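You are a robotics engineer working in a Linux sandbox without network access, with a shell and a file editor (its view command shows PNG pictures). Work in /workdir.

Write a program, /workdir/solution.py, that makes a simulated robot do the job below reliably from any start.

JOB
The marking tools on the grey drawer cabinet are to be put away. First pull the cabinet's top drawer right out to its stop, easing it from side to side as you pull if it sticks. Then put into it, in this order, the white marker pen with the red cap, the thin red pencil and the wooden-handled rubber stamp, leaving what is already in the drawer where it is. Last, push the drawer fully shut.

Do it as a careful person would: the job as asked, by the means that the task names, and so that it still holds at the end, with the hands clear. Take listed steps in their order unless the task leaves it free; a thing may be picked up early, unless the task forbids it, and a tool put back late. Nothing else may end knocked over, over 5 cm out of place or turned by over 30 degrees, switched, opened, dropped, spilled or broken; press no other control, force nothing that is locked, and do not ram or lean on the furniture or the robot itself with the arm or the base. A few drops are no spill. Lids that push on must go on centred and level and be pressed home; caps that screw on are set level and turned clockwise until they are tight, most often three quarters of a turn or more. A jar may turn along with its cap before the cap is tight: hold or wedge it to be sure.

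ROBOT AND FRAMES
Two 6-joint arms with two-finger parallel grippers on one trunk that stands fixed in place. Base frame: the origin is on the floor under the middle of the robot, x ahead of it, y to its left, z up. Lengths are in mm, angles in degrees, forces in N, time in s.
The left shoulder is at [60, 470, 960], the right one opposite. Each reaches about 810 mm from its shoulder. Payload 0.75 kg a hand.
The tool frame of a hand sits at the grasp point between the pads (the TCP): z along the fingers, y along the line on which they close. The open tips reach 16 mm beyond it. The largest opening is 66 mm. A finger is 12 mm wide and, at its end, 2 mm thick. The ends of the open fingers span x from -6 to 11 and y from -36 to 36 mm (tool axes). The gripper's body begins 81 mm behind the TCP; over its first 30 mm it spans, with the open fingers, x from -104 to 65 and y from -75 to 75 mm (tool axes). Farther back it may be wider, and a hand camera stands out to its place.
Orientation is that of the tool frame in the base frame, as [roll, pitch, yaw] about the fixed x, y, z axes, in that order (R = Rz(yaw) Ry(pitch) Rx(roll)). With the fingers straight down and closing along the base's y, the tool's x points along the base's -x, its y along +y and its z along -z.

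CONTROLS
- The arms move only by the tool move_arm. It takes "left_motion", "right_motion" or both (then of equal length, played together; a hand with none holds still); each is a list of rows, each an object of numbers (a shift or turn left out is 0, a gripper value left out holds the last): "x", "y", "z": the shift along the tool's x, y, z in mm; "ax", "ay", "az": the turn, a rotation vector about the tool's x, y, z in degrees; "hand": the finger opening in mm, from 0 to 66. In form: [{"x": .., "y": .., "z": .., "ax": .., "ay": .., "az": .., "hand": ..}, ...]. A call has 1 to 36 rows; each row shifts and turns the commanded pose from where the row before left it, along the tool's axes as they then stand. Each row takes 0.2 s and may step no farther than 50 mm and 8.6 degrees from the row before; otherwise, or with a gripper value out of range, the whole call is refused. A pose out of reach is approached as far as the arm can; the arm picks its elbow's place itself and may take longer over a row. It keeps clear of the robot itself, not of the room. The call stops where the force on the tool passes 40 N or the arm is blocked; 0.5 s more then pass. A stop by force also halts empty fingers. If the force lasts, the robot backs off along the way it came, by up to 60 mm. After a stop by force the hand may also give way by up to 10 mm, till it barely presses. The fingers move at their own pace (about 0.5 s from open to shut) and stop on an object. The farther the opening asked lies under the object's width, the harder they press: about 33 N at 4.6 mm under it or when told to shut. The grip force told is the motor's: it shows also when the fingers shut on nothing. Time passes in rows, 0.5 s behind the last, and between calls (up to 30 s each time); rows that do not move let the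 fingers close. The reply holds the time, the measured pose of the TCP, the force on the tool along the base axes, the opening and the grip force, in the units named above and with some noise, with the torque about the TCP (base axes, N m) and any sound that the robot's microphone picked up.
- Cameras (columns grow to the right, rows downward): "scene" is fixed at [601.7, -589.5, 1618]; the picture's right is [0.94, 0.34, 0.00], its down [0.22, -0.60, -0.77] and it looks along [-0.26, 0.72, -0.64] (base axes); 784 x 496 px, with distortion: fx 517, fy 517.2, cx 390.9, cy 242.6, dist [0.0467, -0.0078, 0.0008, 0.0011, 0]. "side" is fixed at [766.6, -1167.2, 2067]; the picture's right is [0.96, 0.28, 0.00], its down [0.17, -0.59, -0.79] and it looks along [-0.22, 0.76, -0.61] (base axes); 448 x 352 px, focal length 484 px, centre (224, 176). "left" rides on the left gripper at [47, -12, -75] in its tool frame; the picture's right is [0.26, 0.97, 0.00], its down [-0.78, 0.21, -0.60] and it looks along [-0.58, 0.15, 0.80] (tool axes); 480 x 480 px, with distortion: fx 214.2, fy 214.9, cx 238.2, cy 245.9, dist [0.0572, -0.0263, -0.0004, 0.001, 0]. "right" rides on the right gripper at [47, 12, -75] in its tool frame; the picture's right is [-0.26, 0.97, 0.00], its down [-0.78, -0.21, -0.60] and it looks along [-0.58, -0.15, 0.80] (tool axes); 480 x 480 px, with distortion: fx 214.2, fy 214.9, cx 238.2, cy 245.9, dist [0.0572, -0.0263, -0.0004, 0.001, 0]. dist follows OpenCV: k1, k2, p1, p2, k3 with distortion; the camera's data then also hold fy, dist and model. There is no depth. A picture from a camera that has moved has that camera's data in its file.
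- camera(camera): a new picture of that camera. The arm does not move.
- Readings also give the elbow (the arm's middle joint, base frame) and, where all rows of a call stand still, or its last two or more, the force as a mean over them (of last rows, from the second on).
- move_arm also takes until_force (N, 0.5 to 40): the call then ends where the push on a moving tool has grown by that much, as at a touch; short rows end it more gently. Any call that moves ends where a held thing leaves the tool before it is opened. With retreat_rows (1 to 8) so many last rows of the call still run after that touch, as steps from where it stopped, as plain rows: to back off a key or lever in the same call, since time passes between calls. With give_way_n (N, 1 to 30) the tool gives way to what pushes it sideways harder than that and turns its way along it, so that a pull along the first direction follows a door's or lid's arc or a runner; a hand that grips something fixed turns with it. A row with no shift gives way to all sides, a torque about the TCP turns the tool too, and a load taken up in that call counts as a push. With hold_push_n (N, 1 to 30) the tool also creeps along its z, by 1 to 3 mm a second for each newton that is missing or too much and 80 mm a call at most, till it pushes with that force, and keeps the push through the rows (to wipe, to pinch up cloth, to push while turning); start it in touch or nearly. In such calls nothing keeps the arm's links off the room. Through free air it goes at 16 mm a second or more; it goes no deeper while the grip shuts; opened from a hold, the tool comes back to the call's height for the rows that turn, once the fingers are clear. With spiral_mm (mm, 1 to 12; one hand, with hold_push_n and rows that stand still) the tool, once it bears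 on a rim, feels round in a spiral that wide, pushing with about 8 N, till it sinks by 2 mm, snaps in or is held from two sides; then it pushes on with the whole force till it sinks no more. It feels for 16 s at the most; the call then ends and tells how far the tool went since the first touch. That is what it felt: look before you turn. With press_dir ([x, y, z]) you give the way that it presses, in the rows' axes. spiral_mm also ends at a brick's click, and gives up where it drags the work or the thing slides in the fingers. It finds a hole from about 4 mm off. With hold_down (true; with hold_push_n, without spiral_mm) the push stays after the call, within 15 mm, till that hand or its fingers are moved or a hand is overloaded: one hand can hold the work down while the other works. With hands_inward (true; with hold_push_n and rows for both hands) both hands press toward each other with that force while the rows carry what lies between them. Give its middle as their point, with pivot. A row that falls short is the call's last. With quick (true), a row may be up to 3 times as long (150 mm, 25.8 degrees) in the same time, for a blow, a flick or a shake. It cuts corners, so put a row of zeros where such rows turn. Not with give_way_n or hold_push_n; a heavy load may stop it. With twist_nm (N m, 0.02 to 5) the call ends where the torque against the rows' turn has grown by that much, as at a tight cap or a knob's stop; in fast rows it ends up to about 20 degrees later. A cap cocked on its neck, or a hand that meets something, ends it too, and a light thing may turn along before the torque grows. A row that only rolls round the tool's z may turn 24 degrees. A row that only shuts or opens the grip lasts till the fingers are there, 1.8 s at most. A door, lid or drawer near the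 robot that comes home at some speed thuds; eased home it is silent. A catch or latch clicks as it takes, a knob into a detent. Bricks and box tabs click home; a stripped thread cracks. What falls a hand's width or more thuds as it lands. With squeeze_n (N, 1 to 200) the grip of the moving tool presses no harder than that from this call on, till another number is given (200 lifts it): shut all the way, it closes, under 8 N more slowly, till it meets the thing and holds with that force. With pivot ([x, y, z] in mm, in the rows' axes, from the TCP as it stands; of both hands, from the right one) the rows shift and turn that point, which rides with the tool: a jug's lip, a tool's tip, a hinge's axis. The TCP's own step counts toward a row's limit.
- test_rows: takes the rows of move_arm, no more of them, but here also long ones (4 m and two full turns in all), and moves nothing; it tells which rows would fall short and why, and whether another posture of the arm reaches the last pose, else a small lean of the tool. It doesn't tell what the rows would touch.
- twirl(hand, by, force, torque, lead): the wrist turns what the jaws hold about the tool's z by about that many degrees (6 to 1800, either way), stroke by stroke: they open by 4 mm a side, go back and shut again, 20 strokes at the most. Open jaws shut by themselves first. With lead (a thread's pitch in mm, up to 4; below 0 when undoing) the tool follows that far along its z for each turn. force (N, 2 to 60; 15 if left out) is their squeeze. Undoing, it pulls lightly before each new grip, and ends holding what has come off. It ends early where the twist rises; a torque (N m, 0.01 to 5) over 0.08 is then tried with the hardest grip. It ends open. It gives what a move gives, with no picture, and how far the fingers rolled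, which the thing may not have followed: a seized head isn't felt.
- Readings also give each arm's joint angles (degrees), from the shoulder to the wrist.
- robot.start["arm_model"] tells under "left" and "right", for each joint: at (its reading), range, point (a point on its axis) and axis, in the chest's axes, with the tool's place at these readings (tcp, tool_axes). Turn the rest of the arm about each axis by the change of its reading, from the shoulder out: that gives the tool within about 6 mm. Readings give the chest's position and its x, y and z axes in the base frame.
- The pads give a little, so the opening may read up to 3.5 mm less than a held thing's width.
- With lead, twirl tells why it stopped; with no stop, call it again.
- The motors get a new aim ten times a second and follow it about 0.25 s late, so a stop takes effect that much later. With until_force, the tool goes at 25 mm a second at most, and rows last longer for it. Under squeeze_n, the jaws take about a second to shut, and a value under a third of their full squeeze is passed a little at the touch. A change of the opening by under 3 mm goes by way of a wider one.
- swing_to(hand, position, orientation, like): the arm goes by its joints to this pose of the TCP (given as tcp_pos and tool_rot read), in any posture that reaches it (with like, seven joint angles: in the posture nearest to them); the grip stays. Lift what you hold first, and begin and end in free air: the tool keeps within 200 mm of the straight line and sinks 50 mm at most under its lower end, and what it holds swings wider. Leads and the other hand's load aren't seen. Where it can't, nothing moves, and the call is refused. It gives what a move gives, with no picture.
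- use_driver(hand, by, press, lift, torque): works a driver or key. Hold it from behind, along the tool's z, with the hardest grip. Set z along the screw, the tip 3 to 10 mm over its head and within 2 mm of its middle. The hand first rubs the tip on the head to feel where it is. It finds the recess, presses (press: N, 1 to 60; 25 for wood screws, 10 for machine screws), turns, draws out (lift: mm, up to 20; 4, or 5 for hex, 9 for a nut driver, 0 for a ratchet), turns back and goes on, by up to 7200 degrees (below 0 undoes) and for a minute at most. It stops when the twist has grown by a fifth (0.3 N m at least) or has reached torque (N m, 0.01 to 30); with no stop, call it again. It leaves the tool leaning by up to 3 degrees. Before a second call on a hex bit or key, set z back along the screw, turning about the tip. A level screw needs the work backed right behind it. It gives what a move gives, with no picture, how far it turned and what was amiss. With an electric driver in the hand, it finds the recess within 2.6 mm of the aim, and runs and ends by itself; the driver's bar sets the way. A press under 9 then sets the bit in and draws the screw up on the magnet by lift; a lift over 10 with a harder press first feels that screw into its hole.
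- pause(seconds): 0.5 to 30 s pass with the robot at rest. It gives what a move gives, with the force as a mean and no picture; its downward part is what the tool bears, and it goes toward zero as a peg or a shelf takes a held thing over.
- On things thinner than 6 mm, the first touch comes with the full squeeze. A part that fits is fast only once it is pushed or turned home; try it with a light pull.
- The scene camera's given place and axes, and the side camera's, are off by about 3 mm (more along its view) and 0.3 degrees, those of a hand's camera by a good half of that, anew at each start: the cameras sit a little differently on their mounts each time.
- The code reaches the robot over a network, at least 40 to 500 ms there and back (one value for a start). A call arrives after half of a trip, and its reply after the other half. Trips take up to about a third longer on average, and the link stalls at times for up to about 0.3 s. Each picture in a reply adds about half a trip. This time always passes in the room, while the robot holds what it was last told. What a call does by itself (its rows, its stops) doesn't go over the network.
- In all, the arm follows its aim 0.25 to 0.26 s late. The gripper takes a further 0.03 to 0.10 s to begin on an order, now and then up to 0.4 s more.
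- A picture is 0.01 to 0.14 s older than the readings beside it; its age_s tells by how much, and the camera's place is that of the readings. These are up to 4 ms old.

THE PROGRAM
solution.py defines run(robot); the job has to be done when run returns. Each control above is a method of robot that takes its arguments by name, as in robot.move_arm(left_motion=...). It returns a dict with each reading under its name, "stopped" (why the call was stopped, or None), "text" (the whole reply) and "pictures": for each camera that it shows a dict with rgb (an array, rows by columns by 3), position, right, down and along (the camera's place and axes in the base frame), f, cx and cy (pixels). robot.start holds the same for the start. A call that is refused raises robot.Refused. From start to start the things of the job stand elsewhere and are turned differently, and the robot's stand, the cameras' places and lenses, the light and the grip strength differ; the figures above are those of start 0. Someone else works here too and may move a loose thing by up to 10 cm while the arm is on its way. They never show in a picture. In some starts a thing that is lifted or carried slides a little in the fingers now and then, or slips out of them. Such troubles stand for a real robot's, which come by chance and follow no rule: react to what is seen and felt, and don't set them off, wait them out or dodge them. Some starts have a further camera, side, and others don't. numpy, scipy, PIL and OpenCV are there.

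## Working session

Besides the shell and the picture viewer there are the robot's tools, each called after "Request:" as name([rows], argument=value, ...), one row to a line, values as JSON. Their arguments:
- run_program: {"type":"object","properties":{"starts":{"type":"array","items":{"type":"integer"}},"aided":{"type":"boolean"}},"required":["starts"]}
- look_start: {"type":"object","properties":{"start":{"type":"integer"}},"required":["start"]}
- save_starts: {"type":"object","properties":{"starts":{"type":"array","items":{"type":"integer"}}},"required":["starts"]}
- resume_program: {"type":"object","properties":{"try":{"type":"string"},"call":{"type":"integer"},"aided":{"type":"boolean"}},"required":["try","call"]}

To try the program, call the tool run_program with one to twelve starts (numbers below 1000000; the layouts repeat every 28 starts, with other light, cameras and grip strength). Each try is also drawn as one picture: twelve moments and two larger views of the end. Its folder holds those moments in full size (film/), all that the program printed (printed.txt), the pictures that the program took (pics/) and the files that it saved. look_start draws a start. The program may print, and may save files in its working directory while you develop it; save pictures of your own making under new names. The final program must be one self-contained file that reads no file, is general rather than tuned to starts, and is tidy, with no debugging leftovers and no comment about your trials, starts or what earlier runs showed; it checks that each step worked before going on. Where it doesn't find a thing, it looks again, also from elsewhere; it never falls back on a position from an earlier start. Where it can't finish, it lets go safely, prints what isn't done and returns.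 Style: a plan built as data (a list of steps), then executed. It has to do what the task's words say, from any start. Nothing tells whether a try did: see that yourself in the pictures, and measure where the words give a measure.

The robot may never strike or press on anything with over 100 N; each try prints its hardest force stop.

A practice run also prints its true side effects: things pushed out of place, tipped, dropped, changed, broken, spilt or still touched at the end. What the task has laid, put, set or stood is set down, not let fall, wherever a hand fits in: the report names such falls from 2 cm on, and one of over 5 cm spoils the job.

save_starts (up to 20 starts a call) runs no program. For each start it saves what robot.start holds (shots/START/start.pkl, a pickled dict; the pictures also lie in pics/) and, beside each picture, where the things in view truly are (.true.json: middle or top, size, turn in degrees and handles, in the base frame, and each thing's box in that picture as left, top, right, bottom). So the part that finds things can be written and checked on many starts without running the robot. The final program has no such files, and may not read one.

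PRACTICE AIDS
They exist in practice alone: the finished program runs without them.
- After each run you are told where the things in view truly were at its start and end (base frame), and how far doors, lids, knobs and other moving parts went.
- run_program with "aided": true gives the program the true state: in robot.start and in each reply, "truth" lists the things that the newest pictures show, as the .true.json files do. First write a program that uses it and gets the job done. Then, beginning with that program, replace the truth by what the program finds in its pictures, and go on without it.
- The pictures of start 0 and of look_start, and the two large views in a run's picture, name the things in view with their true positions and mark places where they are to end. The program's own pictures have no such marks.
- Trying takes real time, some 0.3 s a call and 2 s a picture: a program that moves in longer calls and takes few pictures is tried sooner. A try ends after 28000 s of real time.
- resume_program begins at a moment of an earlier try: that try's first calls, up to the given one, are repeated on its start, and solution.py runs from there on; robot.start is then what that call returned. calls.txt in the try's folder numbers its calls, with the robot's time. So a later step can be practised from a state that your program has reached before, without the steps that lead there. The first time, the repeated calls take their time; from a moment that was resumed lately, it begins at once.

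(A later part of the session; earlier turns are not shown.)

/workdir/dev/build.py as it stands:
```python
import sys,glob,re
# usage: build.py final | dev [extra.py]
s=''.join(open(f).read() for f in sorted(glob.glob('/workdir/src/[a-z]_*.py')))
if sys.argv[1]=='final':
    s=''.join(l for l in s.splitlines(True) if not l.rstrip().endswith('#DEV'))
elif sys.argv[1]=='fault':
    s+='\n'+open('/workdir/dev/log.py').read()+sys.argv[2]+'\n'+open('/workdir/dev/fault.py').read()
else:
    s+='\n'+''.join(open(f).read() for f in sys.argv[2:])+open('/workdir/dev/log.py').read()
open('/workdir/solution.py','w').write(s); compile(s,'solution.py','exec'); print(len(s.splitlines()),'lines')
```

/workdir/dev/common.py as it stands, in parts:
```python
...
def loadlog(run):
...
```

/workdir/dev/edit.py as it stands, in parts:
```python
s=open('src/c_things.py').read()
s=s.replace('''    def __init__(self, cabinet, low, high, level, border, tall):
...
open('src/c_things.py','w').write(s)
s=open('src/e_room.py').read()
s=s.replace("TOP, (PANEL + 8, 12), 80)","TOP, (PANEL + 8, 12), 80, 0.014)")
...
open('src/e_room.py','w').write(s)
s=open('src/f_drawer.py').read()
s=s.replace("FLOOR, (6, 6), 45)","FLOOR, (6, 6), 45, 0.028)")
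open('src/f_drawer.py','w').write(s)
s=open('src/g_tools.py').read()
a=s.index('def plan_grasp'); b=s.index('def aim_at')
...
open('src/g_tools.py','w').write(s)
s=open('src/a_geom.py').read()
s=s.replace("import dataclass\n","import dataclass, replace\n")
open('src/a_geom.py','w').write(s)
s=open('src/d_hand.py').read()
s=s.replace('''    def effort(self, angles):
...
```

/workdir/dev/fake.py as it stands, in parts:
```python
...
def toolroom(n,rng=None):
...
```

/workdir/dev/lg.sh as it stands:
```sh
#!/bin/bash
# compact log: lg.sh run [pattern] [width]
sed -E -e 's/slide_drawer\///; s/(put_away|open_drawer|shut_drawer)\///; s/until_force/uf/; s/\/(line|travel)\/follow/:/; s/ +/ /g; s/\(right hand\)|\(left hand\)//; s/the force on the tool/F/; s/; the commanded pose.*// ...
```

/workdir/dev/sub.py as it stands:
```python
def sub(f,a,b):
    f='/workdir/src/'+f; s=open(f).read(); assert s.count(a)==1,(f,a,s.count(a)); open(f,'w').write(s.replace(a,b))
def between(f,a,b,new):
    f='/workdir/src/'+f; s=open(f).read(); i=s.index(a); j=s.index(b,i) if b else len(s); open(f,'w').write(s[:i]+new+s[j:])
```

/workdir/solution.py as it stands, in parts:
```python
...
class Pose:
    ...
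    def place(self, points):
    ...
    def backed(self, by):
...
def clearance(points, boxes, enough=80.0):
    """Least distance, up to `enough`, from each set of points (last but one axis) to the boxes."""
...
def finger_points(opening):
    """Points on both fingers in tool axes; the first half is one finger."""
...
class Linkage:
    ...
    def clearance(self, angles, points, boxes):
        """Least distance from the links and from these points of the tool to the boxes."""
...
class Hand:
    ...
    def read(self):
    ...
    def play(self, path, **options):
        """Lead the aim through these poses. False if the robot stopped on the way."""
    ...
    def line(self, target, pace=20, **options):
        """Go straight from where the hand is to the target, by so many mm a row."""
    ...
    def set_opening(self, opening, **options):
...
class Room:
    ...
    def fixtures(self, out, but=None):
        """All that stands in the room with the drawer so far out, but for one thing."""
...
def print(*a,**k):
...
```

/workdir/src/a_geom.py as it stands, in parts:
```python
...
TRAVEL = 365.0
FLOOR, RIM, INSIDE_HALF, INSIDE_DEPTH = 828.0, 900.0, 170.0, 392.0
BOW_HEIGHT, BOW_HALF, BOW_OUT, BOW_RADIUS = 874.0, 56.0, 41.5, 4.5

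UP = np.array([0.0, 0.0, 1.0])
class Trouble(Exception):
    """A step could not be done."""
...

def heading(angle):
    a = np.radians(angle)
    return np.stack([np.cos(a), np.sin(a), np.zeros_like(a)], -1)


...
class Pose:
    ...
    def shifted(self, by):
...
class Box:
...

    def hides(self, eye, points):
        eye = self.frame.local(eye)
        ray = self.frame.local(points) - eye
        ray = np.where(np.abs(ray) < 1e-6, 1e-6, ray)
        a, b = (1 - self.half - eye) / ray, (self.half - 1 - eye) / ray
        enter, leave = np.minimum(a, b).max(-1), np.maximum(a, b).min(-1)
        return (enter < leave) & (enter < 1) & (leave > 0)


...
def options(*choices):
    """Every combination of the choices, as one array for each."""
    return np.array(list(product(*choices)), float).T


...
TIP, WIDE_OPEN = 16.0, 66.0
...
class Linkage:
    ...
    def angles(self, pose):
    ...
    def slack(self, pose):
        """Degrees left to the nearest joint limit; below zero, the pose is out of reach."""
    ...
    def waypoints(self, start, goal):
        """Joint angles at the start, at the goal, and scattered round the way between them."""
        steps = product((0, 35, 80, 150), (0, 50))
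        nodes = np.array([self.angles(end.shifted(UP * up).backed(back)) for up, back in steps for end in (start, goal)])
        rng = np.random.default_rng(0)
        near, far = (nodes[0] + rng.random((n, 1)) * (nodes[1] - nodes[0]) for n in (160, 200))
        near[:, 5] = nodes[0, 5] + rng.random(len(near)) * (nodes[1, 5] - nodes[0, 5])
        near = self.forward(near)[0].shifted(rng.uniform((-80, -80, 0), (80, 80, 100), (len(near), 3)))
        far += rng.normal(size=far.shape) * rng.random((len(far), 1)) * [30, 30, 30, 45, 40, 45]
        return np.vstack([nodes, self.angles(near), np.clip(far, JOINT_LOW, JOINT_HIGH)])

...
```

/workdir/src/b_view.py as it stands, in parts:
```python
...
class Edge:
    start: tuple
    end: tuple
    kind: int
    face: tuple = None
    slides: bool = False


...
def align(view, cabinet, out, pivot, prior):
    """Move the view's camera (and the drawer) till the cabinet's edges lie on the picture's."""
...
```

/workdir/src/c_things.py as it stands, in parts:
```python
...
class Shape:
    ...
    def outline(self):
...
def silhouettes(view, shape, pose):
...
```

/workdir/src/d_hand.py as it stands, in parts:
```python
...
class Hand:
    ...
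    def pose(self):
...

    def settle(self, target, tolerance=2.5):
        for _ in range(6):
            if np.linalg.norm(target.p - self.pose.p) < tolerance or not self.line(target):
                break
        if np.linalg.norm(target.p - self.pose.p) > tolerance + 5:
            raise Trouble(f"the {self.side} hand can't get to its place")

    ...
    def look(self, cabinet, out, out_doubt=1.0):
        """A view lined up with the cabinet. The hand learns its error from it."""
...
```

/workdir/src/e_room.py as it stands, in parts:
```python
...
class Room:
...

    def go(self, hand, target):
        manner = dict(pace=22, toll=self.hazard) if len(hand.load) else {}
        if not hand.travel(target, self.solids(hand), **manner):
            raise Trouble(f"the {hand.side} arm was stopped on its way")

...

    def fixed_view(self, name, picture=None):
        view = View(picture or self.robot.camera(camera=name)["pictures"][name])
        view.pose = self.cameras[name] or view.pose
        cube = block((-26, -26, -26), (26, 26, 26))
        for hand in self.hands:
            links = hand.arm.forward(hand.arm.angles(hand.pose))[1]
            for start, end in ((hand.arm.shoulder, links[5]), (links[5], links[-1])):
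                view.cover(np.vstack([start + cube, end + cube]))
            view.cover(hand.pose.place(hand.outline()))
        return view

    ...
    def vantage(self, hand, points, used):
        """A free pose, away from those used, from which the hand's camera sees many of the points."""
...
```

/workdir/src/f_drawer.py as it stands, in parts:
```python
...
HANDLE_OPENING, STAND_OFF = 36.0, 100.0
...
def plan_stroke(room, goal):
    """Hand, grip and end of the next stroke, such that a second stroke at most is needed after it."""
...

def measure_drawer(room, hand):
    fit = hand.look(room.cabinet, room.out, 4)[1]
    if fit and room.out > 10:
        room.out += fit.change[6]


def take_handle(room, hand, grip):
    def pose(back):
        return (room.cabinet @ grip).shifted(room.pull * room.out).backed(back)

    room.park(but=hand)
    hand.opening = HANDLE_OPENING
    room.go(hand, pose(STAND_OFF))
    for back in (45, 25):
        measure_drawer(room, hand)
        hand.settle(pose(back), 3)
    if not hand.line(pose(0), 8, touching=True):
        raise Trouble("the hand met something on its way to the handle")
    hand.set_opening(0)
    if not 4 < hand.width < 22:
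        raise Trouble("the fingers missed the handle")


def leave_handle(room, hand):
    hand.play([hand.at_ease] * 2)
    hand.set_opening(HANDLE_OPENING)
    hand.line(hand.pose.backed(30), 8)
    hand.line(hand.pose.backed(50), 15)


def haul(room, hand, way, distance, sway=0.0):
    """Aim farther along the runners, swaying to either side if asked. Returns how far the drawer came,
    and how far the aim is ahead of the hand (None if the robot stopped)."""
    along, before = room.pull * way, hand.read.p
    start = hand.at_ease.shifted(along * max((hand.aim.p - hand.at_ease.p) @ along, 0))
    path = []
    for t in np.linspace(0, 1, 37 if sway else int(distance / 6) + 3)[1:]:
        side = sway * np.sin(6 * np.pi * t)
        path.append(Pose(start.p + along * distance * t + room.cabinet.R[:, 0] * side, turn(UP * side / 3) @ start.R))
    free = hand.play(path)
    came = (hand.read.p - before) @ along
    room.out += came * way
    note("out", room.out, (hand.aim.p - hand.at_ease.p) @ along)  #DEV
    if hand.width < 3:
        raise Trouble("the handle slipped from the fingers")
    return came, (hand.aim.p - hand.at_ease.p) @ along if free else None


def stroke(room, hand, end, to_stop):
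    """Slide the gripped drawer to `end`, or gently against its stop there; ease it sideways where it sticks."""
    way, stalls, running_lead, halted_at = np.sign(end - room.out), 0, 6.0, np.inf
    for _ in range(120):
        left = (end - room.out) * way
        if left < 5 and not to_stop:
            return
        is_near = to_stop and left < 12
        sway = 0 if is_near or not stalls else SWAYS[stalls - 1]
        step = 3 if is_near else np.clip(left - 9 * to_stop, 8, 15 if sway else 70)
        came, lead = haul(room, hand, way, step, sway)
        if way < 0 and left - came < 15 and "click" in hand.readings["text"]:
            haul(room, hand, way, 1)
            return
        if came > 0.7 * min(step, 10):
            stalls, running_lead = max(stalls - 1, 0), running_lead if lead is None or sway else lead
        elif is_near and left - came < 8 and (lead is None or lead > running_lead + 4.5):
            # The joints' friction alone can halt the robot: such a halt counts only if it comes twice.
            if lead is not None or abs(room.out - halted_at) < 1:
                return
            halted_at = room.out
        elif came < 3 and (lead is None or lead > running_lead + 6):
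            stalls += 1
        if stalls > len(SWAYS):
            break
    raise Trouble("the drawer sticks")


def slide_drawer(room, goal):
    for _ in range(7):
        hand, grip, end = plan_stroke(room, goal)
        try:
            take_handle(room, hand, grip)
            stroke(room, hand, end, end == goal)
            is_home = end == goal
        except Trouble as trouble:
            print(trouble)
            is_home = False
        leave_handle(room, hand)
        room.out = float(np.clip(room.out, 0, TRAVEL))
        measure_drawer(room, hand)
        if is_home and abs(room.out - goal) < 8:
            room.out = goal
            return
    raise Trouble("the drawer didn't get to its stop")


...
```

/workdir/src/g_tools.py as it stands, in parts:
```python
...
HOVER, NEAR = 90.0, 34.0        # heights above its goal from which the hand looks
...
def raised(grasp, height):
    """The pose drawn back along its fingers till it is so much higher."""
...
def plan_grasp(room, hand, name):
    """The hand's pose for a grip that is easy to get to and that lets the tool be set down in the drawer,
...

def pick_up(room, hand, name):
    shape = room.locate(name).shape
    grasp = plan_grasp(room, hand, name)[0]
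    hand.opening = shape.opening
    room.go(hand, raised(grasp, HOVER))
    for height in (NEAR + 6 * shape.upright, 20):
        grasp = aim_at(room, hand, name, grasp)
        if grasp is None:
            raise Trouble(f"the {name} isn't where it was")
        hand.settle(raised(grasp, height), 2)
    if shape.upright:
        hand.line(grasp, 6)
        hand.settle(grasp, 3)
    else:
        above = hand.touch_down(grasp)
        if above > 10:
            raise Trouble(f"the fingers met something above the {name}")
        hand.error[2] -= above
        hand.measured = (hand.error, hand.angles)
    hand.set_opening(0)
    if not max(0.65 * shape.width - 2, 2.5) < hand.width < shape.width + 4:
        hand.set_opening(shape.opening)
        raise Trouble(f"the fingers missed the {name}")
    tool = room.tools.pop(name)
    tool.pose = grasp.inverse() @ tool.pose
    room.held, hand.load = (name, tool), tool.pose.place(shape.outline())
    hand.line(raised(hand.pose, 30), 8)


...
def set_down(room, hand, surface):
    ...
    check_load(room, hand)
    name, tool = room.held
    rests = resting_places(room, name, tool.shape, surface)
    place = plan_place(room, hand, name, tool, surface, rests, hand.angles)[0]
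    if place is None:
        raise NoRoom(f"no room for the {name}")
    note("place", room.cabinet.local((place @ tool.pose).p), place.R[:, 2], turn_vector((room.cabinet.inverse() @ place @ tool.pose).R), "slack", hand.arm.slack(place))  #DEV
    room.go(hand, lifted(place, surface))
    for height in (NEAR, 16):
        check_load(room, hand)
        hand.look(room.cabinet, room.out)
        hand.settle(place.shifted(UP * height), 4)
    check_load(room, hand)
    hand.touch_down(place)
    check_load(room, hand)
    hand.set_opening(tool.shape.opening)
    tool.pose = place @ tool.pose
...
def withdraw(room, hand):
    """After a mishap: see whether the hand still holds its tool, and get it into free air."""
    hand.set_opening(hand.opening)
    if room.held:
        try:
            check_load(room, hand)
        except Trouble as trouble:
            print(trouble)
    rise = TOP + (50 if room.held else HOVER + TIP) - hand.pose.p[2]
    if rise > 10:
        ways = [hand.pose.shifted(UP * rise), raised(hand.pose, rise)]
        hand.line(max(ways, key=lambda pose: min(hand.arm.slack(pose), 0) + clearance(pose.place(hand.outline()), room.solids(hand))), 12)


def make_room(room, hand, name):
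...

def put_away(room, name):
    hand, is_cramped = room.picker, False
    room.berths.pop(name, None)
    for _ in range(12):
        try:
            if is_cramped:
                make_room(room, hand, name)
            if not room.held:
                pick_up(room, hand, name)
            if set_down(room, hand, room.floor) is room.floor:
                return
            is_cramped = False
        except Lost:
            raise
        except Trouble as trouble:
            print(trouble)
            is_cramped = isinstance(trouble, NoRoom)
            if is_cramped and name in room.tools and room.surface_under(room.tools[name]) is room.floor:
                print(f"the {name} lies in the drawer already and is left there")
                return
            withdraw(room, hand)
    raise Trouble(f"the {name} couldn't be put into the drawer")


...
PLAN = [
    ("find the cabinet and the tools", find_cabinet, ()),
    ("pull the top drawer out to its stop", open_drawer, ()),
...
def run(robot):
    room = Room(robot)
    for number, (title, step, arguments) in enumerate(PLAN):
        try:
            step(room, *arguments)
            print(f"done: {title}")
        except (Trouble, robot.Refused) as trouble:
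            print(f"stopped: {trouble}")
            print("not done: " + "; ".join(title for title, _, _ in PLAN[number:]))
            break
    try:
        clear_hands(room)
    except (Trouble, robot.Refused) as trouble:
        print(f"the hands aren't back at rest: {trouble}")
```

View /workdir/runs/021_start9/film.png

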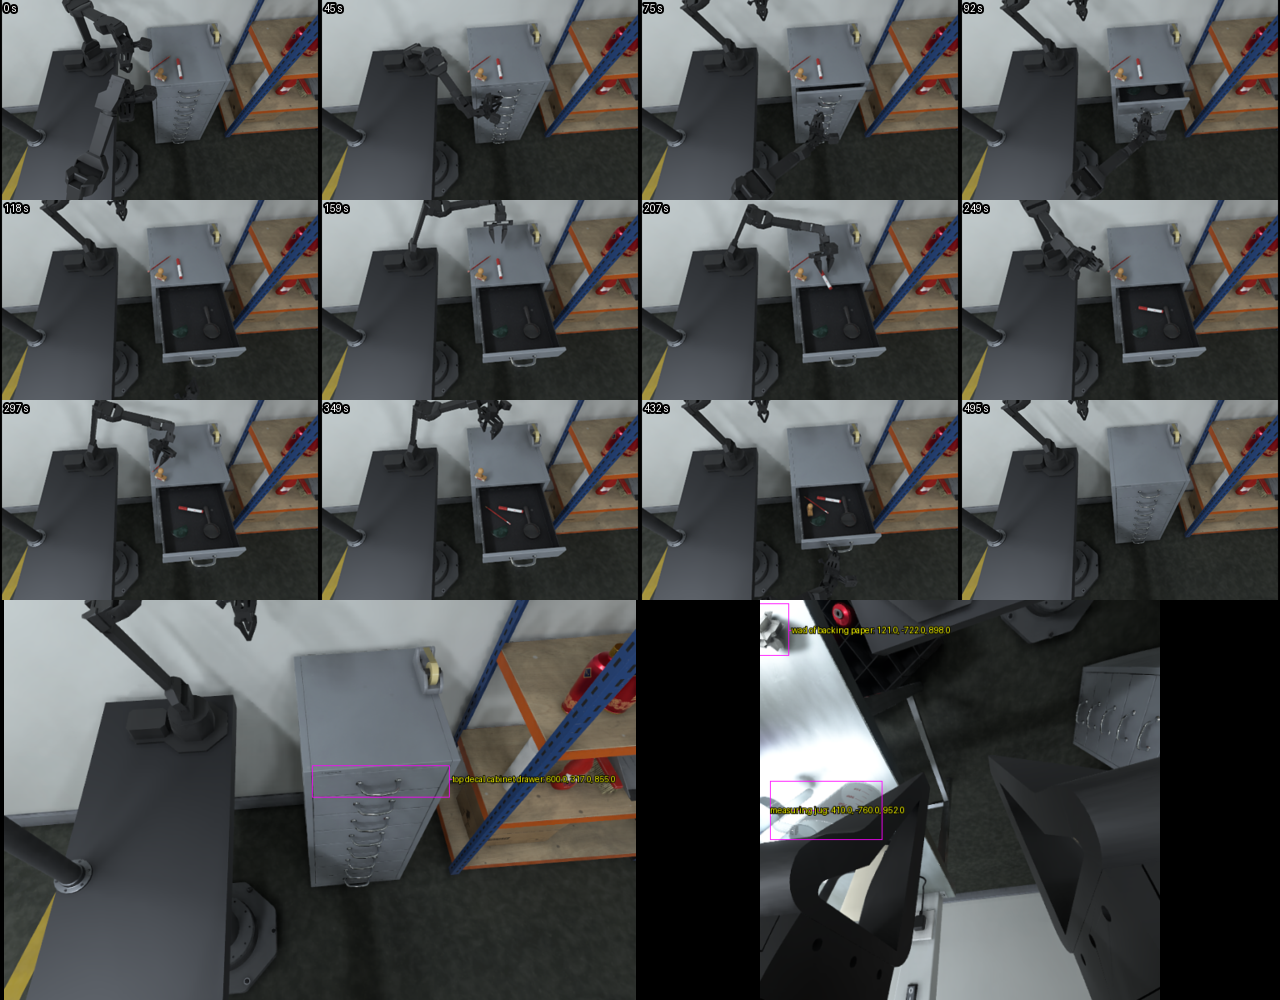

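```bash
cd /workdir; python - <<'E'
exec(open('dev/sub.py').read())
between('f_drawer.py','def leave_handle','def haul','''def leave_handle(room, hand):
    """Open as wide as there is room for and back off by short steps, so that no finger drags the drawer along."""
    hand.play([hand.at_ease] * 2)
    start, solids = hand.pose, room.fixtures(room.out, "handle")
    roomy = [opening for opening in (46, 58) if clearance(start.place(finger_points(opening)), solids) > 7]
    hand.set_opening(max(roomy, default=HANDLE_OPENING))
    for back, pace in ((8, 8), (16, 8), (30, 8), (80, 15)):
        hand.line(start.backed(back), pace)


''')
sub('f_drawer.py',"haul(room, hand, way, 1)\n","haul(room, hand, way, 1.5)\n")
sub('g_tools.py',"for height in (NEAR, 16):","for height in (NEAR + 6, 22):")
sub('g_tools.py','"find the cabinet and the tools"','"find the cabinet"')
E
python dev/build.py final; python -m pyflakes solution.py 2>&1 | head; awk 'length>120{print FILENAME":"FNR": "length}' solution.py | wc -l; awk 'length>120' solution.py; python - <<'E'
import re,collections
s=open('/workdir/solution.py').read()
names=set(re.findall(r'def (\w+)',s))|set(re.findall(r'\b([A-Z][A-Z_]{2,})\b',s))|set(re.findall(r'self\.(\w+)',s))
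print([n for n in names if len(re.findall(r'\b'+n+r'\b',s))<2])
E
```

```text
1741 lines
python3.13: No module named pyflakes
4
        nodes = np.array([self.angles(end.shifted(UP * up).backed(back)) for up, back in steps for end in (start, goal)])
            cv2.fillConvexPoly(hidden, cv2.convexHull(np.vstack(silhouettes(view, tool.shape, tool.pose))).astype(np.int32), 1)
        rows = np.cumsum(np.r_[0, np.maximum(steps / np.r_[max(pace, 10), np.full(len(steps) - 1, pace)], turns / 6.5) + 1e-6])
        hand.line(max(ways, key=lambda pose: min(hand.arm.slack(pose), 0) + clearance(pose.place(hand.outline()), room.solids(hand))), 12)
['BOW_RADIUS', 'LINE_AA', '__matmul__', 'INTER_LINEAR', '__getitem__', 'INTER_AREA']
```

```bash
cd /workdir; python - <<'E'
exec(open('dev/sub.py').read())
sub('a_geom.py',"BOW_HEIGHT, BOW_HALF, BOW_OUT, BOW_RADIUS = 874.0, 56.0, 41.5, 4.5","BOW_HEIGHT, BOW_HALF, BOW_OUT = 874.0, 56.0, 41.5")
sub('a_geom.py',"float).T\n","float).reshape(-1, len(choices)).T\n")
sub('a_geom.py',"""        steps = product((0, 35, 80, 150), (0, 50))
        nodes = np.array([self.angles(end.shifted(UP * up).backed(back)) for up, back in steps for end in (start, goal)])
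""","""        nodes = np.array([self.angles(end.shifted(UP * up).backed(back))
                          for up, back, end in product((0, 35, 80, 150), (0, 50), (start, goal))])
""")
sub('c_things.py',"""            cv2.fillConvexPoly(hidden, cv2.convexHull(np.vstack(silhouettes(view, tool.shape, tool.pose))).astype(np.int32), 1)
""","""            hull = cv2.convexHull(np.vstack(silhouettes(view, tool.shape, tool.pose)))
            cv2.fillConvexPoly(hidden, hull.astype(np.int32), 1)
""")
sub('d_hand.py',"""        rows = np.cumsum(np.r_[0, np.maximum(steps / np.r_[max(pace, 10), np.full(len(steps) - 1, pace)], turns / 6.5) + 1e-6])
""","""        paces = np.r_[max(pace, 10), np.full(len(steps) - 1, pace)]
        rows = np.cumsum(np.r_[0, np.maximum(steps / paces, turns / 6.5) + 1e-6])
""")
sub('g_tools.py',"""        ways = [hand.pose.shifted(UP * rise), raised(hand.pose, rise)]
        hand.line(max(ways, key=lambda pose: min(hand.arm.slack(pose), 0) + clearance(pose.place(hand.outline()), room.solids(hand))), 12)
""","""        ways = [hand.pose.shifted(UP * rise), raised(hand.pose, rise)]
        ease = [min(hand.slack(way), 0) + clearance(way.place(hand.outline()), room.solids(hand)) for way in ways]
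        hand.line(ways[np.argmax(ease)], 12)
""")
sub('g_tools.py',"""        except (Trouble, robot.Refused) as trouble:
            print(f"stopped""","""        except Exception as trouble:
            print(f"stopped""")
sub('g_tools.py',"""    except (Trouble, robot.Refused) as trouble:
        print(f"the hands""","""    except Exception as trouble:
        print(f"the hands""")
# docstrings
sub('d_hand.py',"    def settle(self, target, tolerance=2.5):\n",'    def settle(self, target, tolerance):\n        """Go to the target, and correct till the hand is really there."""\n')
sub('e_room.py',"    def go(self, hand, target):\n",'    def go(self, hand, target):\n        """Take a hand to the target: slower and lower if it carries a tool."""\n')
sub('e_room.py',"    def fixed_view(self, name, picture=None):\n",'    def fixed_view(self, name, picture=None):\n        """A picture from a fixed camera, with the arms masked out."""\n')
sub('f_drawer.py',"def measure_drawer(room, hand):\n",'def measure_drawer(room, hand):\n    """Look at the cabinet, to learn the hand\'s error and how far the drawer is out."""\n')
sub('f_drawer.py',"def slide_drawer(room, goal):\n",'def slide_drawer(room, goal):\n    """Take the drawer to one of its stops, stroke by stroke, with whichever hand suits."""\n')
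sub('g_tools.py',"def pick_up(room, hand, name):\n",'def pick_up(room, hand, name):\n    """Close in on a tool, looking again on the way; grip it, check the grip and lift it."""\n')
sub('g_tools.py',"def put_away(room, name):\n",'def put_away(room, name):\n    """Pick a tool up and set it down in the drawer; after a miss or a slip, find it and try again."""\n')
sub('b_view.py',"    face: tuple = None\n    slides: bool = False\n","    face: tuple = None      # it shows only from this side\n    slides: bool = False    # it moves with the top drawer\n")
sub('a_geom.py',"    def hides(self, eye, points):\n",'    def hides(self, eye, points):\n        """Whether the box stands between the eye and each point."""\n')
sub('a_geom.py',"def heading(angle):\n",'def heading(angle):\n    """Level unit vectors at these angles from x."""\n')
E
cat > dev/t24.py <<'E'
exec(open('/workdir/dev/fake.py').read())
import traceback
room=toolroom(0); h=room.picker
def tr(f):
    try: r=f(); print('ok')
    except Trouble as t: print('Trouble',t)
    except Exception: traceback.print_exc(limit=-2)
keep=room.floor.clutter.copy(); room.floor.clutter[:]=0; tr(lambda:plan_grasp(room,h,'marker')); room.floor.clutter=keep
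t=room.tools['marker']; P=t.pose; t.pose=P.shifted([900,0,0]); tr(lambda:plan_grasp(room,h,'marker')); t.pose=P
tr(lambda:room.vantage(h,room.top.cells[4::16,4::16].reshape(-1,3)+[2000,0,0],[]))
room.cabinet=room.cabinet.shifted([900,0,0]); tr(lambda:plan_stroke(room,0))
E
python dev/t24.py
```

```text
Trouble no way to grip the marker and set it down
Trouble no way to grip the marker and set it down
Trouble no place to look from
Trouble no hand can move the drawer
```

```bash
cd /workdir; python - <<'E'
exec(open('dev/sub.py').read())
sub('f_drawer.py','''def stroke(room, hand, end, to_stop):
    """Slide the gripped drawer to `end`, or gently against its stop there; ease it sideways where it sticks."""
    way, stalls, running_lead, halted_at = np.sign(end - room.out), 0, 6.0, np.inf
''','''def stroke(room, hand, end, goal):
    """Slide the gripped drawer to `end`, gently against its stop if that is the goal; ease it where it sticks."""
    way, to_stop = 1 if goal > 0 else -1, end == goal
    stalls, running_lead, halted_at = 0, 6.0, np.inf
''')
sub('f_drawer.py',"stroke(room, hand, end, end == goal)","stroke(room, hand, end, goal)")
E
cat > dev/t25.py <<'E'
exec(open('/workdir/dev/common.py').read())
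for run in sys.argv[1:]:
    L=[v for v in loadlog(run) if v.pivot is None]; s=run
    for v in (L[1],[v for v in L if v.out and v.rgb.shape[1]>500][0]):
        P=v.pose; R=[]; t=time.time()
        for o in (0,*range(25,366,40)):
            v.pose=P; f=align(v,v.cab,o,P.p,(.5,.5,.5,.05,.05,.05,18 if o else 1)); R.append((f.matched*f.share,o+f.change[6]*(o>0)))
        R.sort(reverse=True); s+=f' | true {v.out:.0f}: '+' '.join(f'{b:.0f}({a:.0f})' for a,b in R[:3])+f' {time.time()-t:.0f}s'
    print(s)
E
python dev/t25.py 021_start9 021_start17 021_start6 021_start11 017_start52 016_start46 016_start44 017_start55
```

```text
021_start9 | true 0: 33(80) 0(73) 71(61) 3s | true 365: 364(143) 364(142) 319(122) 3s
021_start17 | true 0: 0(240) 10(190) 74(170) 3s | true 365: 367(139) 366(138) 219(92) 3s
021_start6 | true 0: 0(382) 6(331) 5(328) 4s | true 365: 367(229) 264(156) 264(154) 4s
021_start11 | true 0: 0(324) 18(258) 18(256) 5s | true 365: 367(263) 285(159) 285(159) 4s
017_start52 | true 0: 0(119) 17(111) 70(98) 4s | true 365: 365(107) 365(107) 149(69) 4s
016_start46 | true 0: 0(205) 11(153) 157(112) 5s | true 365: 287(146) 241(133) 365(122) 5s
016_start44 | true 0: 0(200) 16(173) 72(151) 5s | true 365: 366(343) 321(260) 266(210) 6s
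017_start55 | true 0: 0(59) 63(57) 21(51) 4s | true 365: 366(66) 284(53) 246(48) 4s
```

```bash
cd /workdir; python - <<'E'
exec(open('dev/sub.py').read())
sub('f_drawer.py',"def measure_drawer(room, hand):","def measure_drawer(room, hand, doubt=4.0):")
sub('f_drawer.py',"hand.look(room.cabinet, room.out, 4)[1]","hand.look(room.cabinet, room.out, doubt)[1]")
sub('f_drawer.py',"""    if hand.width < 3:
        raise""","""    if hand.width < 3:
        room.out -= TIP * way
        raise""")
between('f_drawer.py',"        try:\n            take_handle","    raise Trouble(\"the drawer didn't","""        went_well = True
        try:
            take_handle(room, hand, grip)
            stroke(room, hand, end, goal)
        except Trouble as trouble:
            print(trouble)
            went_well = False
        leave_handle(room, hand)
        room.out = float(np.clip(room.out, 0, TRAVEL))
        measure_drawer(room, hand, 4 if went_well else 15)
        if went_well and end == goal and abs(room.out - goal) < 8:
            room.out = goal
            return
""")
E
cat > dev/x5.py <<'E'

_haul=haul; _hn=[0]
def haul(room,hand,way,distance,sway=0.):
    _hn[0]+=1
    if _hn[0] not in (2,5): return _haul(room,hand,way,distance,sway)
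    hand.opening=30; hand.play([hand.aim]*2); before=hand.read.p
    hand.line(hand.pose.shifted(room.pull*(26 if _hn[0]==2 else 38)),8); room.out+=(hand.read.p-before)@room.pull; hand.set_opening(0)
    return _haul(room,hand,way,2,0)
PLAN=[PLAN[0],PLAN[1],PLAN[-1]]
E
python dev/build.py dev dev/x5.py
```

```text
1830 lines
```

Request:
run_program(starts=[6,18], aided=true)

```text
start 6: the program ran to its end; ended at 199 s after 97 calls; force stops 1, the hardest at 40 N; side effects: none; picture: runs/022_start6/film.png
truly, at the start (base frame, mm): top decal cabinet drawer middle [550.0, 317.0, 855.0], slid to 0.0 (shut 0.0, open 365.0); marker pen middle [467.0, 408.0, 959.0], turned -71.0 degrees; pencil middle [543.0, 387.0, 954.0], turned -104.0 degrees; rubber stamp middle [417.0, 266.0, 988.0], turned -84.0 degrees
truly, at the end (base frame, mm): top decal cabinet drawer middle [550.0, 317.0, 855.0], slid to -0.0 (shut 0.0, open 365.0); marker pen middle [467.0, 408.0, 959.0], turned -71.0 degrees; pencil middle [543.0, 387.0, 954.0], turned -104.0 degrees; rubber stamp middle [417.0, 266.0, 988.0], turned -84.0 degrees; measuring jug middle [360.0, -760.0, 952.0], turned -130.0 degrees; tape dispenser middle [644.0, 500.0, 986.0], turned -90.0 degrees; wad of backing paper middle [71.0, -722.0, 898.0], turned -90.0 degrees; kettle lid middle [575.0, -777.0, 1095.0], turned to -0.0 degrees (shut 0.0, open 82.0)
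truly, parts that move: top decal cabinet drawer slides from 0 (shut) to 365 (open) mm: 0 at the start, 0 to 365 on the way, -0 at the end; second decal cabinet drawer slides from 0 (shut) to 365 (open) mm: 0 at the start, 0 to 0 on the way, 0 at the end; third decal cabinet drawer slides from 0 (shut) to 365 (open) mm: 0 at the start, 0 to 0 on the way, 0 at the end; fourth decal cabinet drawer slides from 0 (shut) to 365 (open) mm: 0 at the start, 0 to 0 on the way, 0 at the end; kettle lid turns from 0 (shut) to 82 (open) degrees: -0 at the start, -0 to -0 on the way, -0 at the end
done: find the cabinet
the handle slipped from the fingers
the handle slipped from the fingers
done: pull the top drawer out to its stop
done: push the drawer shut

start 18: the program ran to its end; ended at 167 s after 80 calls; force stops 1, the hardest at 40 N; side effects: none; picture: runs/022_start18/film.png
truly, at the start (base frame, mm): top decal cabinet drawer middle [450.0, 317.0, 855.0], slid to 0.0 (shut 0.0, open 365.0); marker pen middle [558.0, 241.0, 959.0], turned 94.0 degrees; pencil middle [373.0, 273.0, 954.0], turned 1.0 degrees; rubber stamp middle [418.0, 324.0, 988.0], turned -79.0 degrees; second decal cabinet drawer middle [450.0, 317.0, 742.0], slid to 0.0 (shut 0.0, open 365.0); tape dispenser middle [632.0, 500.0, 986.0], turned -90.0 degrees
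truly, at the end (base frame, mm): top decal cabinet drawer middle [450.0, 317.0, 855.0], slid to -0.0 (shut 0.0, open 365.0); marker pen middle [558.0, 241.0, 959.0], turned 94.0 degrees; pencil middle [373.0, 273.0, 954.0], turned 1.0 degrees; rubber stamp middle [418.0, 324.0, 988.0], turned -79.0 degrees; measuring jug middle [260.0, -760.0, 952.0], turned -130.0 degrees; kettle lid middle [475.0, -777.0, 1095.0], turned to -0.0 degrees (shut 0.0, open 82.0); tape dispenser middle [632.0, 500.0, 986.0], turned -90.0 degrees; kettle switch middle [366.0, -792.0, 918.0], turned to 0.0 degrees (shut 0.0, open 14.0); kettle middle [465.0, -803.0, 994.0], turned -110.0 degrees; kettle base middle [476.0, -773.0, 891.0], turned -110.0 degrees
truly, parts that move: top decal cabinet drawer slides from 0 (shut) to 365 (open) mm: 0 at the start, 0 to 365 on the way, -0 at the end; second decal cabinet drawer slides from 0 (shut) to 365 (open) mm: 0 at the start, 0 to 0 on the way, 0 at the end; third decal cabinet drawer slides from 0 (shut) to 365 (open) mm: 0 at the start, 0 to 0 on the way, 0 at the end; fourth decal cabinet drawer slides from 0 (shut) to 365 (open) mm: 0 at the start, 0 to 0 on the way, 0 at the end; kettle switch turns from 0 (shut) to 14 (open) degrees: 0 at the start, 0 to 0 on the way, 0 at the end; kettle lid turns from 0 (shut) to 82 (open) degrees: -0 at the start, -0 to -0 on the way, -0 at the end
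done: find the cabinet
the handle slipped from the fingers
done: pull the top drawer out to its stop
done: push the drawer shut
```

```bash
cd /workdir; for r in $(ls runs | tail -2); do echo $r; dev/lg.sh $r 'haul|>>>|look|leave_handle' 250 | sed -E 's/_stick\/|stroke\/haul//g; s/\[[^]]*\] lag.* w /w /; s/err.*chg//; s/sd.*\]//' | grep -v 'n2 w' | cut -c1-100 | awk '{printf "%s;",$0} END{print ""}' | sed 's/ r leave_handle://g' | cut -c1-2600; done
```

```text
022_start18
>>> done: find the cabinet; look3 r  [-8.3 -0.9 -3.6 -1.4 -1.6 1.9 0.]  131 0.46 0.0; look4 r  [-1.2 1. -0.2 -0.1 -0.2 -0.2 0.]  115 0.43 0.0; 50.1 r /haul n13 w 8.2 dr 65.8 out 66.0 4.26; 52.7 r haul: n4 w 30.6 dr 80.3 miss [1.7 -3.4 3.5]; 58.1 r /haul n13 w 10.4 dr 157.0 out 160.2 2.78; 61.3 r /haul n13 w 10.4 dr 224.0 out 227.6 5.11; 64.3 r haul: n6 w 30.3 dr 225.4 miss [-1.7 1.6 0.4];>>> the handle slipped from the fingers; 70.7 n1 w 58.5 dr 225.4 miss [-0.5 0.1 -0.7]; 73.0 n4 w 58.5 dr 225.4 miss [1.2 -1.3 0.8]; look5 r  [-1.9 -5.6 -7.5 -0.1 0.4 1.5 -20.7]  181 0.6 0.68; look6 r  [-4. 3. -2.4 -0.7 -0.4 0.7 -2.1]  219 0.79 0.82; look7 r  [1.2 -2.3 3.6 -0. 0.3 -0.4 -2.6]  155 0.79 0.78; 93.3 r /haul n13 w 7.8 dr 287.5 out 291.0 7.02; 96.3 r /haul n12 w 7.8 dr 352.1 out 355.9 6.91; 105.9 n3 w 57.8 dr 365.0 miss [0.6 0.2 2.]; 109.3 n4 w 57.8 dr 365.0 miss [-2.2 0.4 -0.5]; look8 r  [0.2 0.9 0.5 -0.3 0.6 0.3 2.]  203 0.88 0.85;>>> done: pull the top drawer out to its stop; look9 r  [-0.9 2.9 -1.8 0.1 -0.3 0.9 2.9]  152 0.65 0.6; look10 r  [-0.3 -1. 2.3 -0.2 -0. 0.1 -1.1]  157 0.7 0.69; 136.5 r /haul n13 w 8.0 dr 300.9 out 302.54 7.37; 139.7 r /haul n13 w 8.0 dr 230.0 out 231.44 6.18; 142.9 r /haul n13 w 8.0 dr 158.4 out 159.34 3.98; 146.1 r /haul n13 w 8.0 dr 87.5 out 88.34 2.86; 149.3 r /haul n13 w 8.0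 dr 16.2 out 16.74 1.12; 150.5 r /haul n3 w 7.8 dr 9.1 out 9.74 2.1; 158.7 n1 w 57.8 dr -0.0 miss [-0.1 0.3 -1.4]; 161.1 n4 w 57.8 dr -0.0 miss [0.1 0.5 -3.7]; look11 r  [-6. 0.7 -1.5 -0.9 -1.3 0.4 0.]  141 0.54 0.0;>>> done: push the drawer shut;
022_start6
>>> done: find the cabinet; look3 r  [3.1 3.2 5.3 2.8 1.1 0.7 0.]  174 0.94 0.0; look4 r  [0.4 -0.9 -0.1 -0. 0.1 -0.2 0.]  148 0.75 0.0; 56.7 r /haul n13 w 11.2 dr 66.4 out 66.6 3.69; 59.8 r haul: n4 w 30.4 dr 66.8 miss [0.9 0.7 7.8];>>> the handle slipped from the fingers; 66.5 n1 w 57.6 dr 66.8 miss [0.3 0. -0.5]; 69.0 n4 w 57.6 dr 66.8 miss [-0.6 -0.4 -2.4]; look5 r  [1.6 1.8 0.9 -0.1 0.2 0.3 -15.]  224 0.93 0.92; look6 r  [-0.5 0. 0.6 -0.1 0. 0. 0.1]  186 0.92 0.97; look7 r  [0.7 0.8 0.8 -0.1 0. 0. 0.5]  155 0.89 0.92; 85.8 r /haul n13 w 8.0 dr 132.5 out 129.19 3.9; 89.1 r /haul n13 w 8.0 dr 201.8 out 198.29 4.53; 92.2 r haul: n6 w 29.6 dr 203.3 miss [0.2 0.6 4.6];>>> the handle slipped from the fingers; 98.8 n1 w 58.0 dr 203.3 miss [-0.3 0.2 0.1]; 101.3 n4 w 58.0 dr 203.3 miss [-1.1 -0.4 -1.8]; look8 r  [1. -0.5 -1.9 0.5 0.5 0.5 -21.5]  230 0.86 0.72; look9 r  [-4.5 -0.7 -3.3 -1.3 1.3 0.1 3.6]  258 0.87 0.83; look10 r  [-2.1 1.3 2.2 -0.3 -0.2 -0. -1.6]  235 0.82 0.65; 121.4 r /haul n13 w 8.0 dr 267.1 out 266.89 5.74; 124.6 r /haul n13 w 8.0 dr 336.6 out 336.19 6.09; 126.3 r /haul n5 w 8.0 dr 355.9 out 355.49 6.49; 137.3 n3 w 57.6 dr 365.0 miss [1.3 0.2 1.3]; 138.7 n4 w 57.6 dr 365.0 miss [-1.3 -0.4 -1.5]; look11 r  [-0.6 -1. -1.3 0. 0.3 0. 0.4]  259 0.84 0.85;>>> done: pull the top drawer out to its stop; look12 r  [6.3 1.1 2. 1.8 -0.2 0.6 -1.4]  166 0.83 0.69; look13 r  [1.9 0.5 1.3 -0. 0. 0.1 -1.5]  183 0.9 0.84; 162.7 r /haul n13 w 8.8 dr 301.5 out 298.62 6.07; 165.9 r /haul n13 w 8.8 dr 232.1 out 229.22 6.23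; 169.2 r /haul n13 w 8.8 dr 162.7 out 160.01 6.73; 172.4 r /haul n13 w 8.8 dr 91.8 out 89.02 5.56; 175.6 r /haul n13 w 8.8 dr 21.6 out 18.41 4.96; 176.9 r /haul n3 w 8.8 dr 12.3 out 9.11 5.1; 185.8 n3 w 58.4 dr -0.0 miss [-1.2 -0.1 -4.8]; 189.4 n4 w 58.4 dr -0.0 miss [-0.4 -0.9 -2.6]; look14 r  [1.2 1.1 3.8 1.7 0.2 -0.4 0.]  203 0.89 0.0;>>> done: push the drawer shut;
```

```bash
cd /workdir && python dev/build.py final && wc solution.py && grep -n -i -E "note\(|#DEV|debug|truth|fault|trial|open\(|pickle|imwrite|start [0-9]" solution.py; python -c "import solution"; python -m pyflakes solution.py 2>&1 | head
```

```text
1755 lines
 1755 10185 83039 solution.py
267:        rng = np.random.default_rng(0)
528:    rng = np.random.default_rng(0)
1206:        best = max(found + again, key=lambda tool: tool.quality + tool.merit + 0.5 * (tool in again), default=None)
1371:    hand.set_opening(max(roomy, default=HANDLE_OPENING))
python3.13: No module named pyflakes
```

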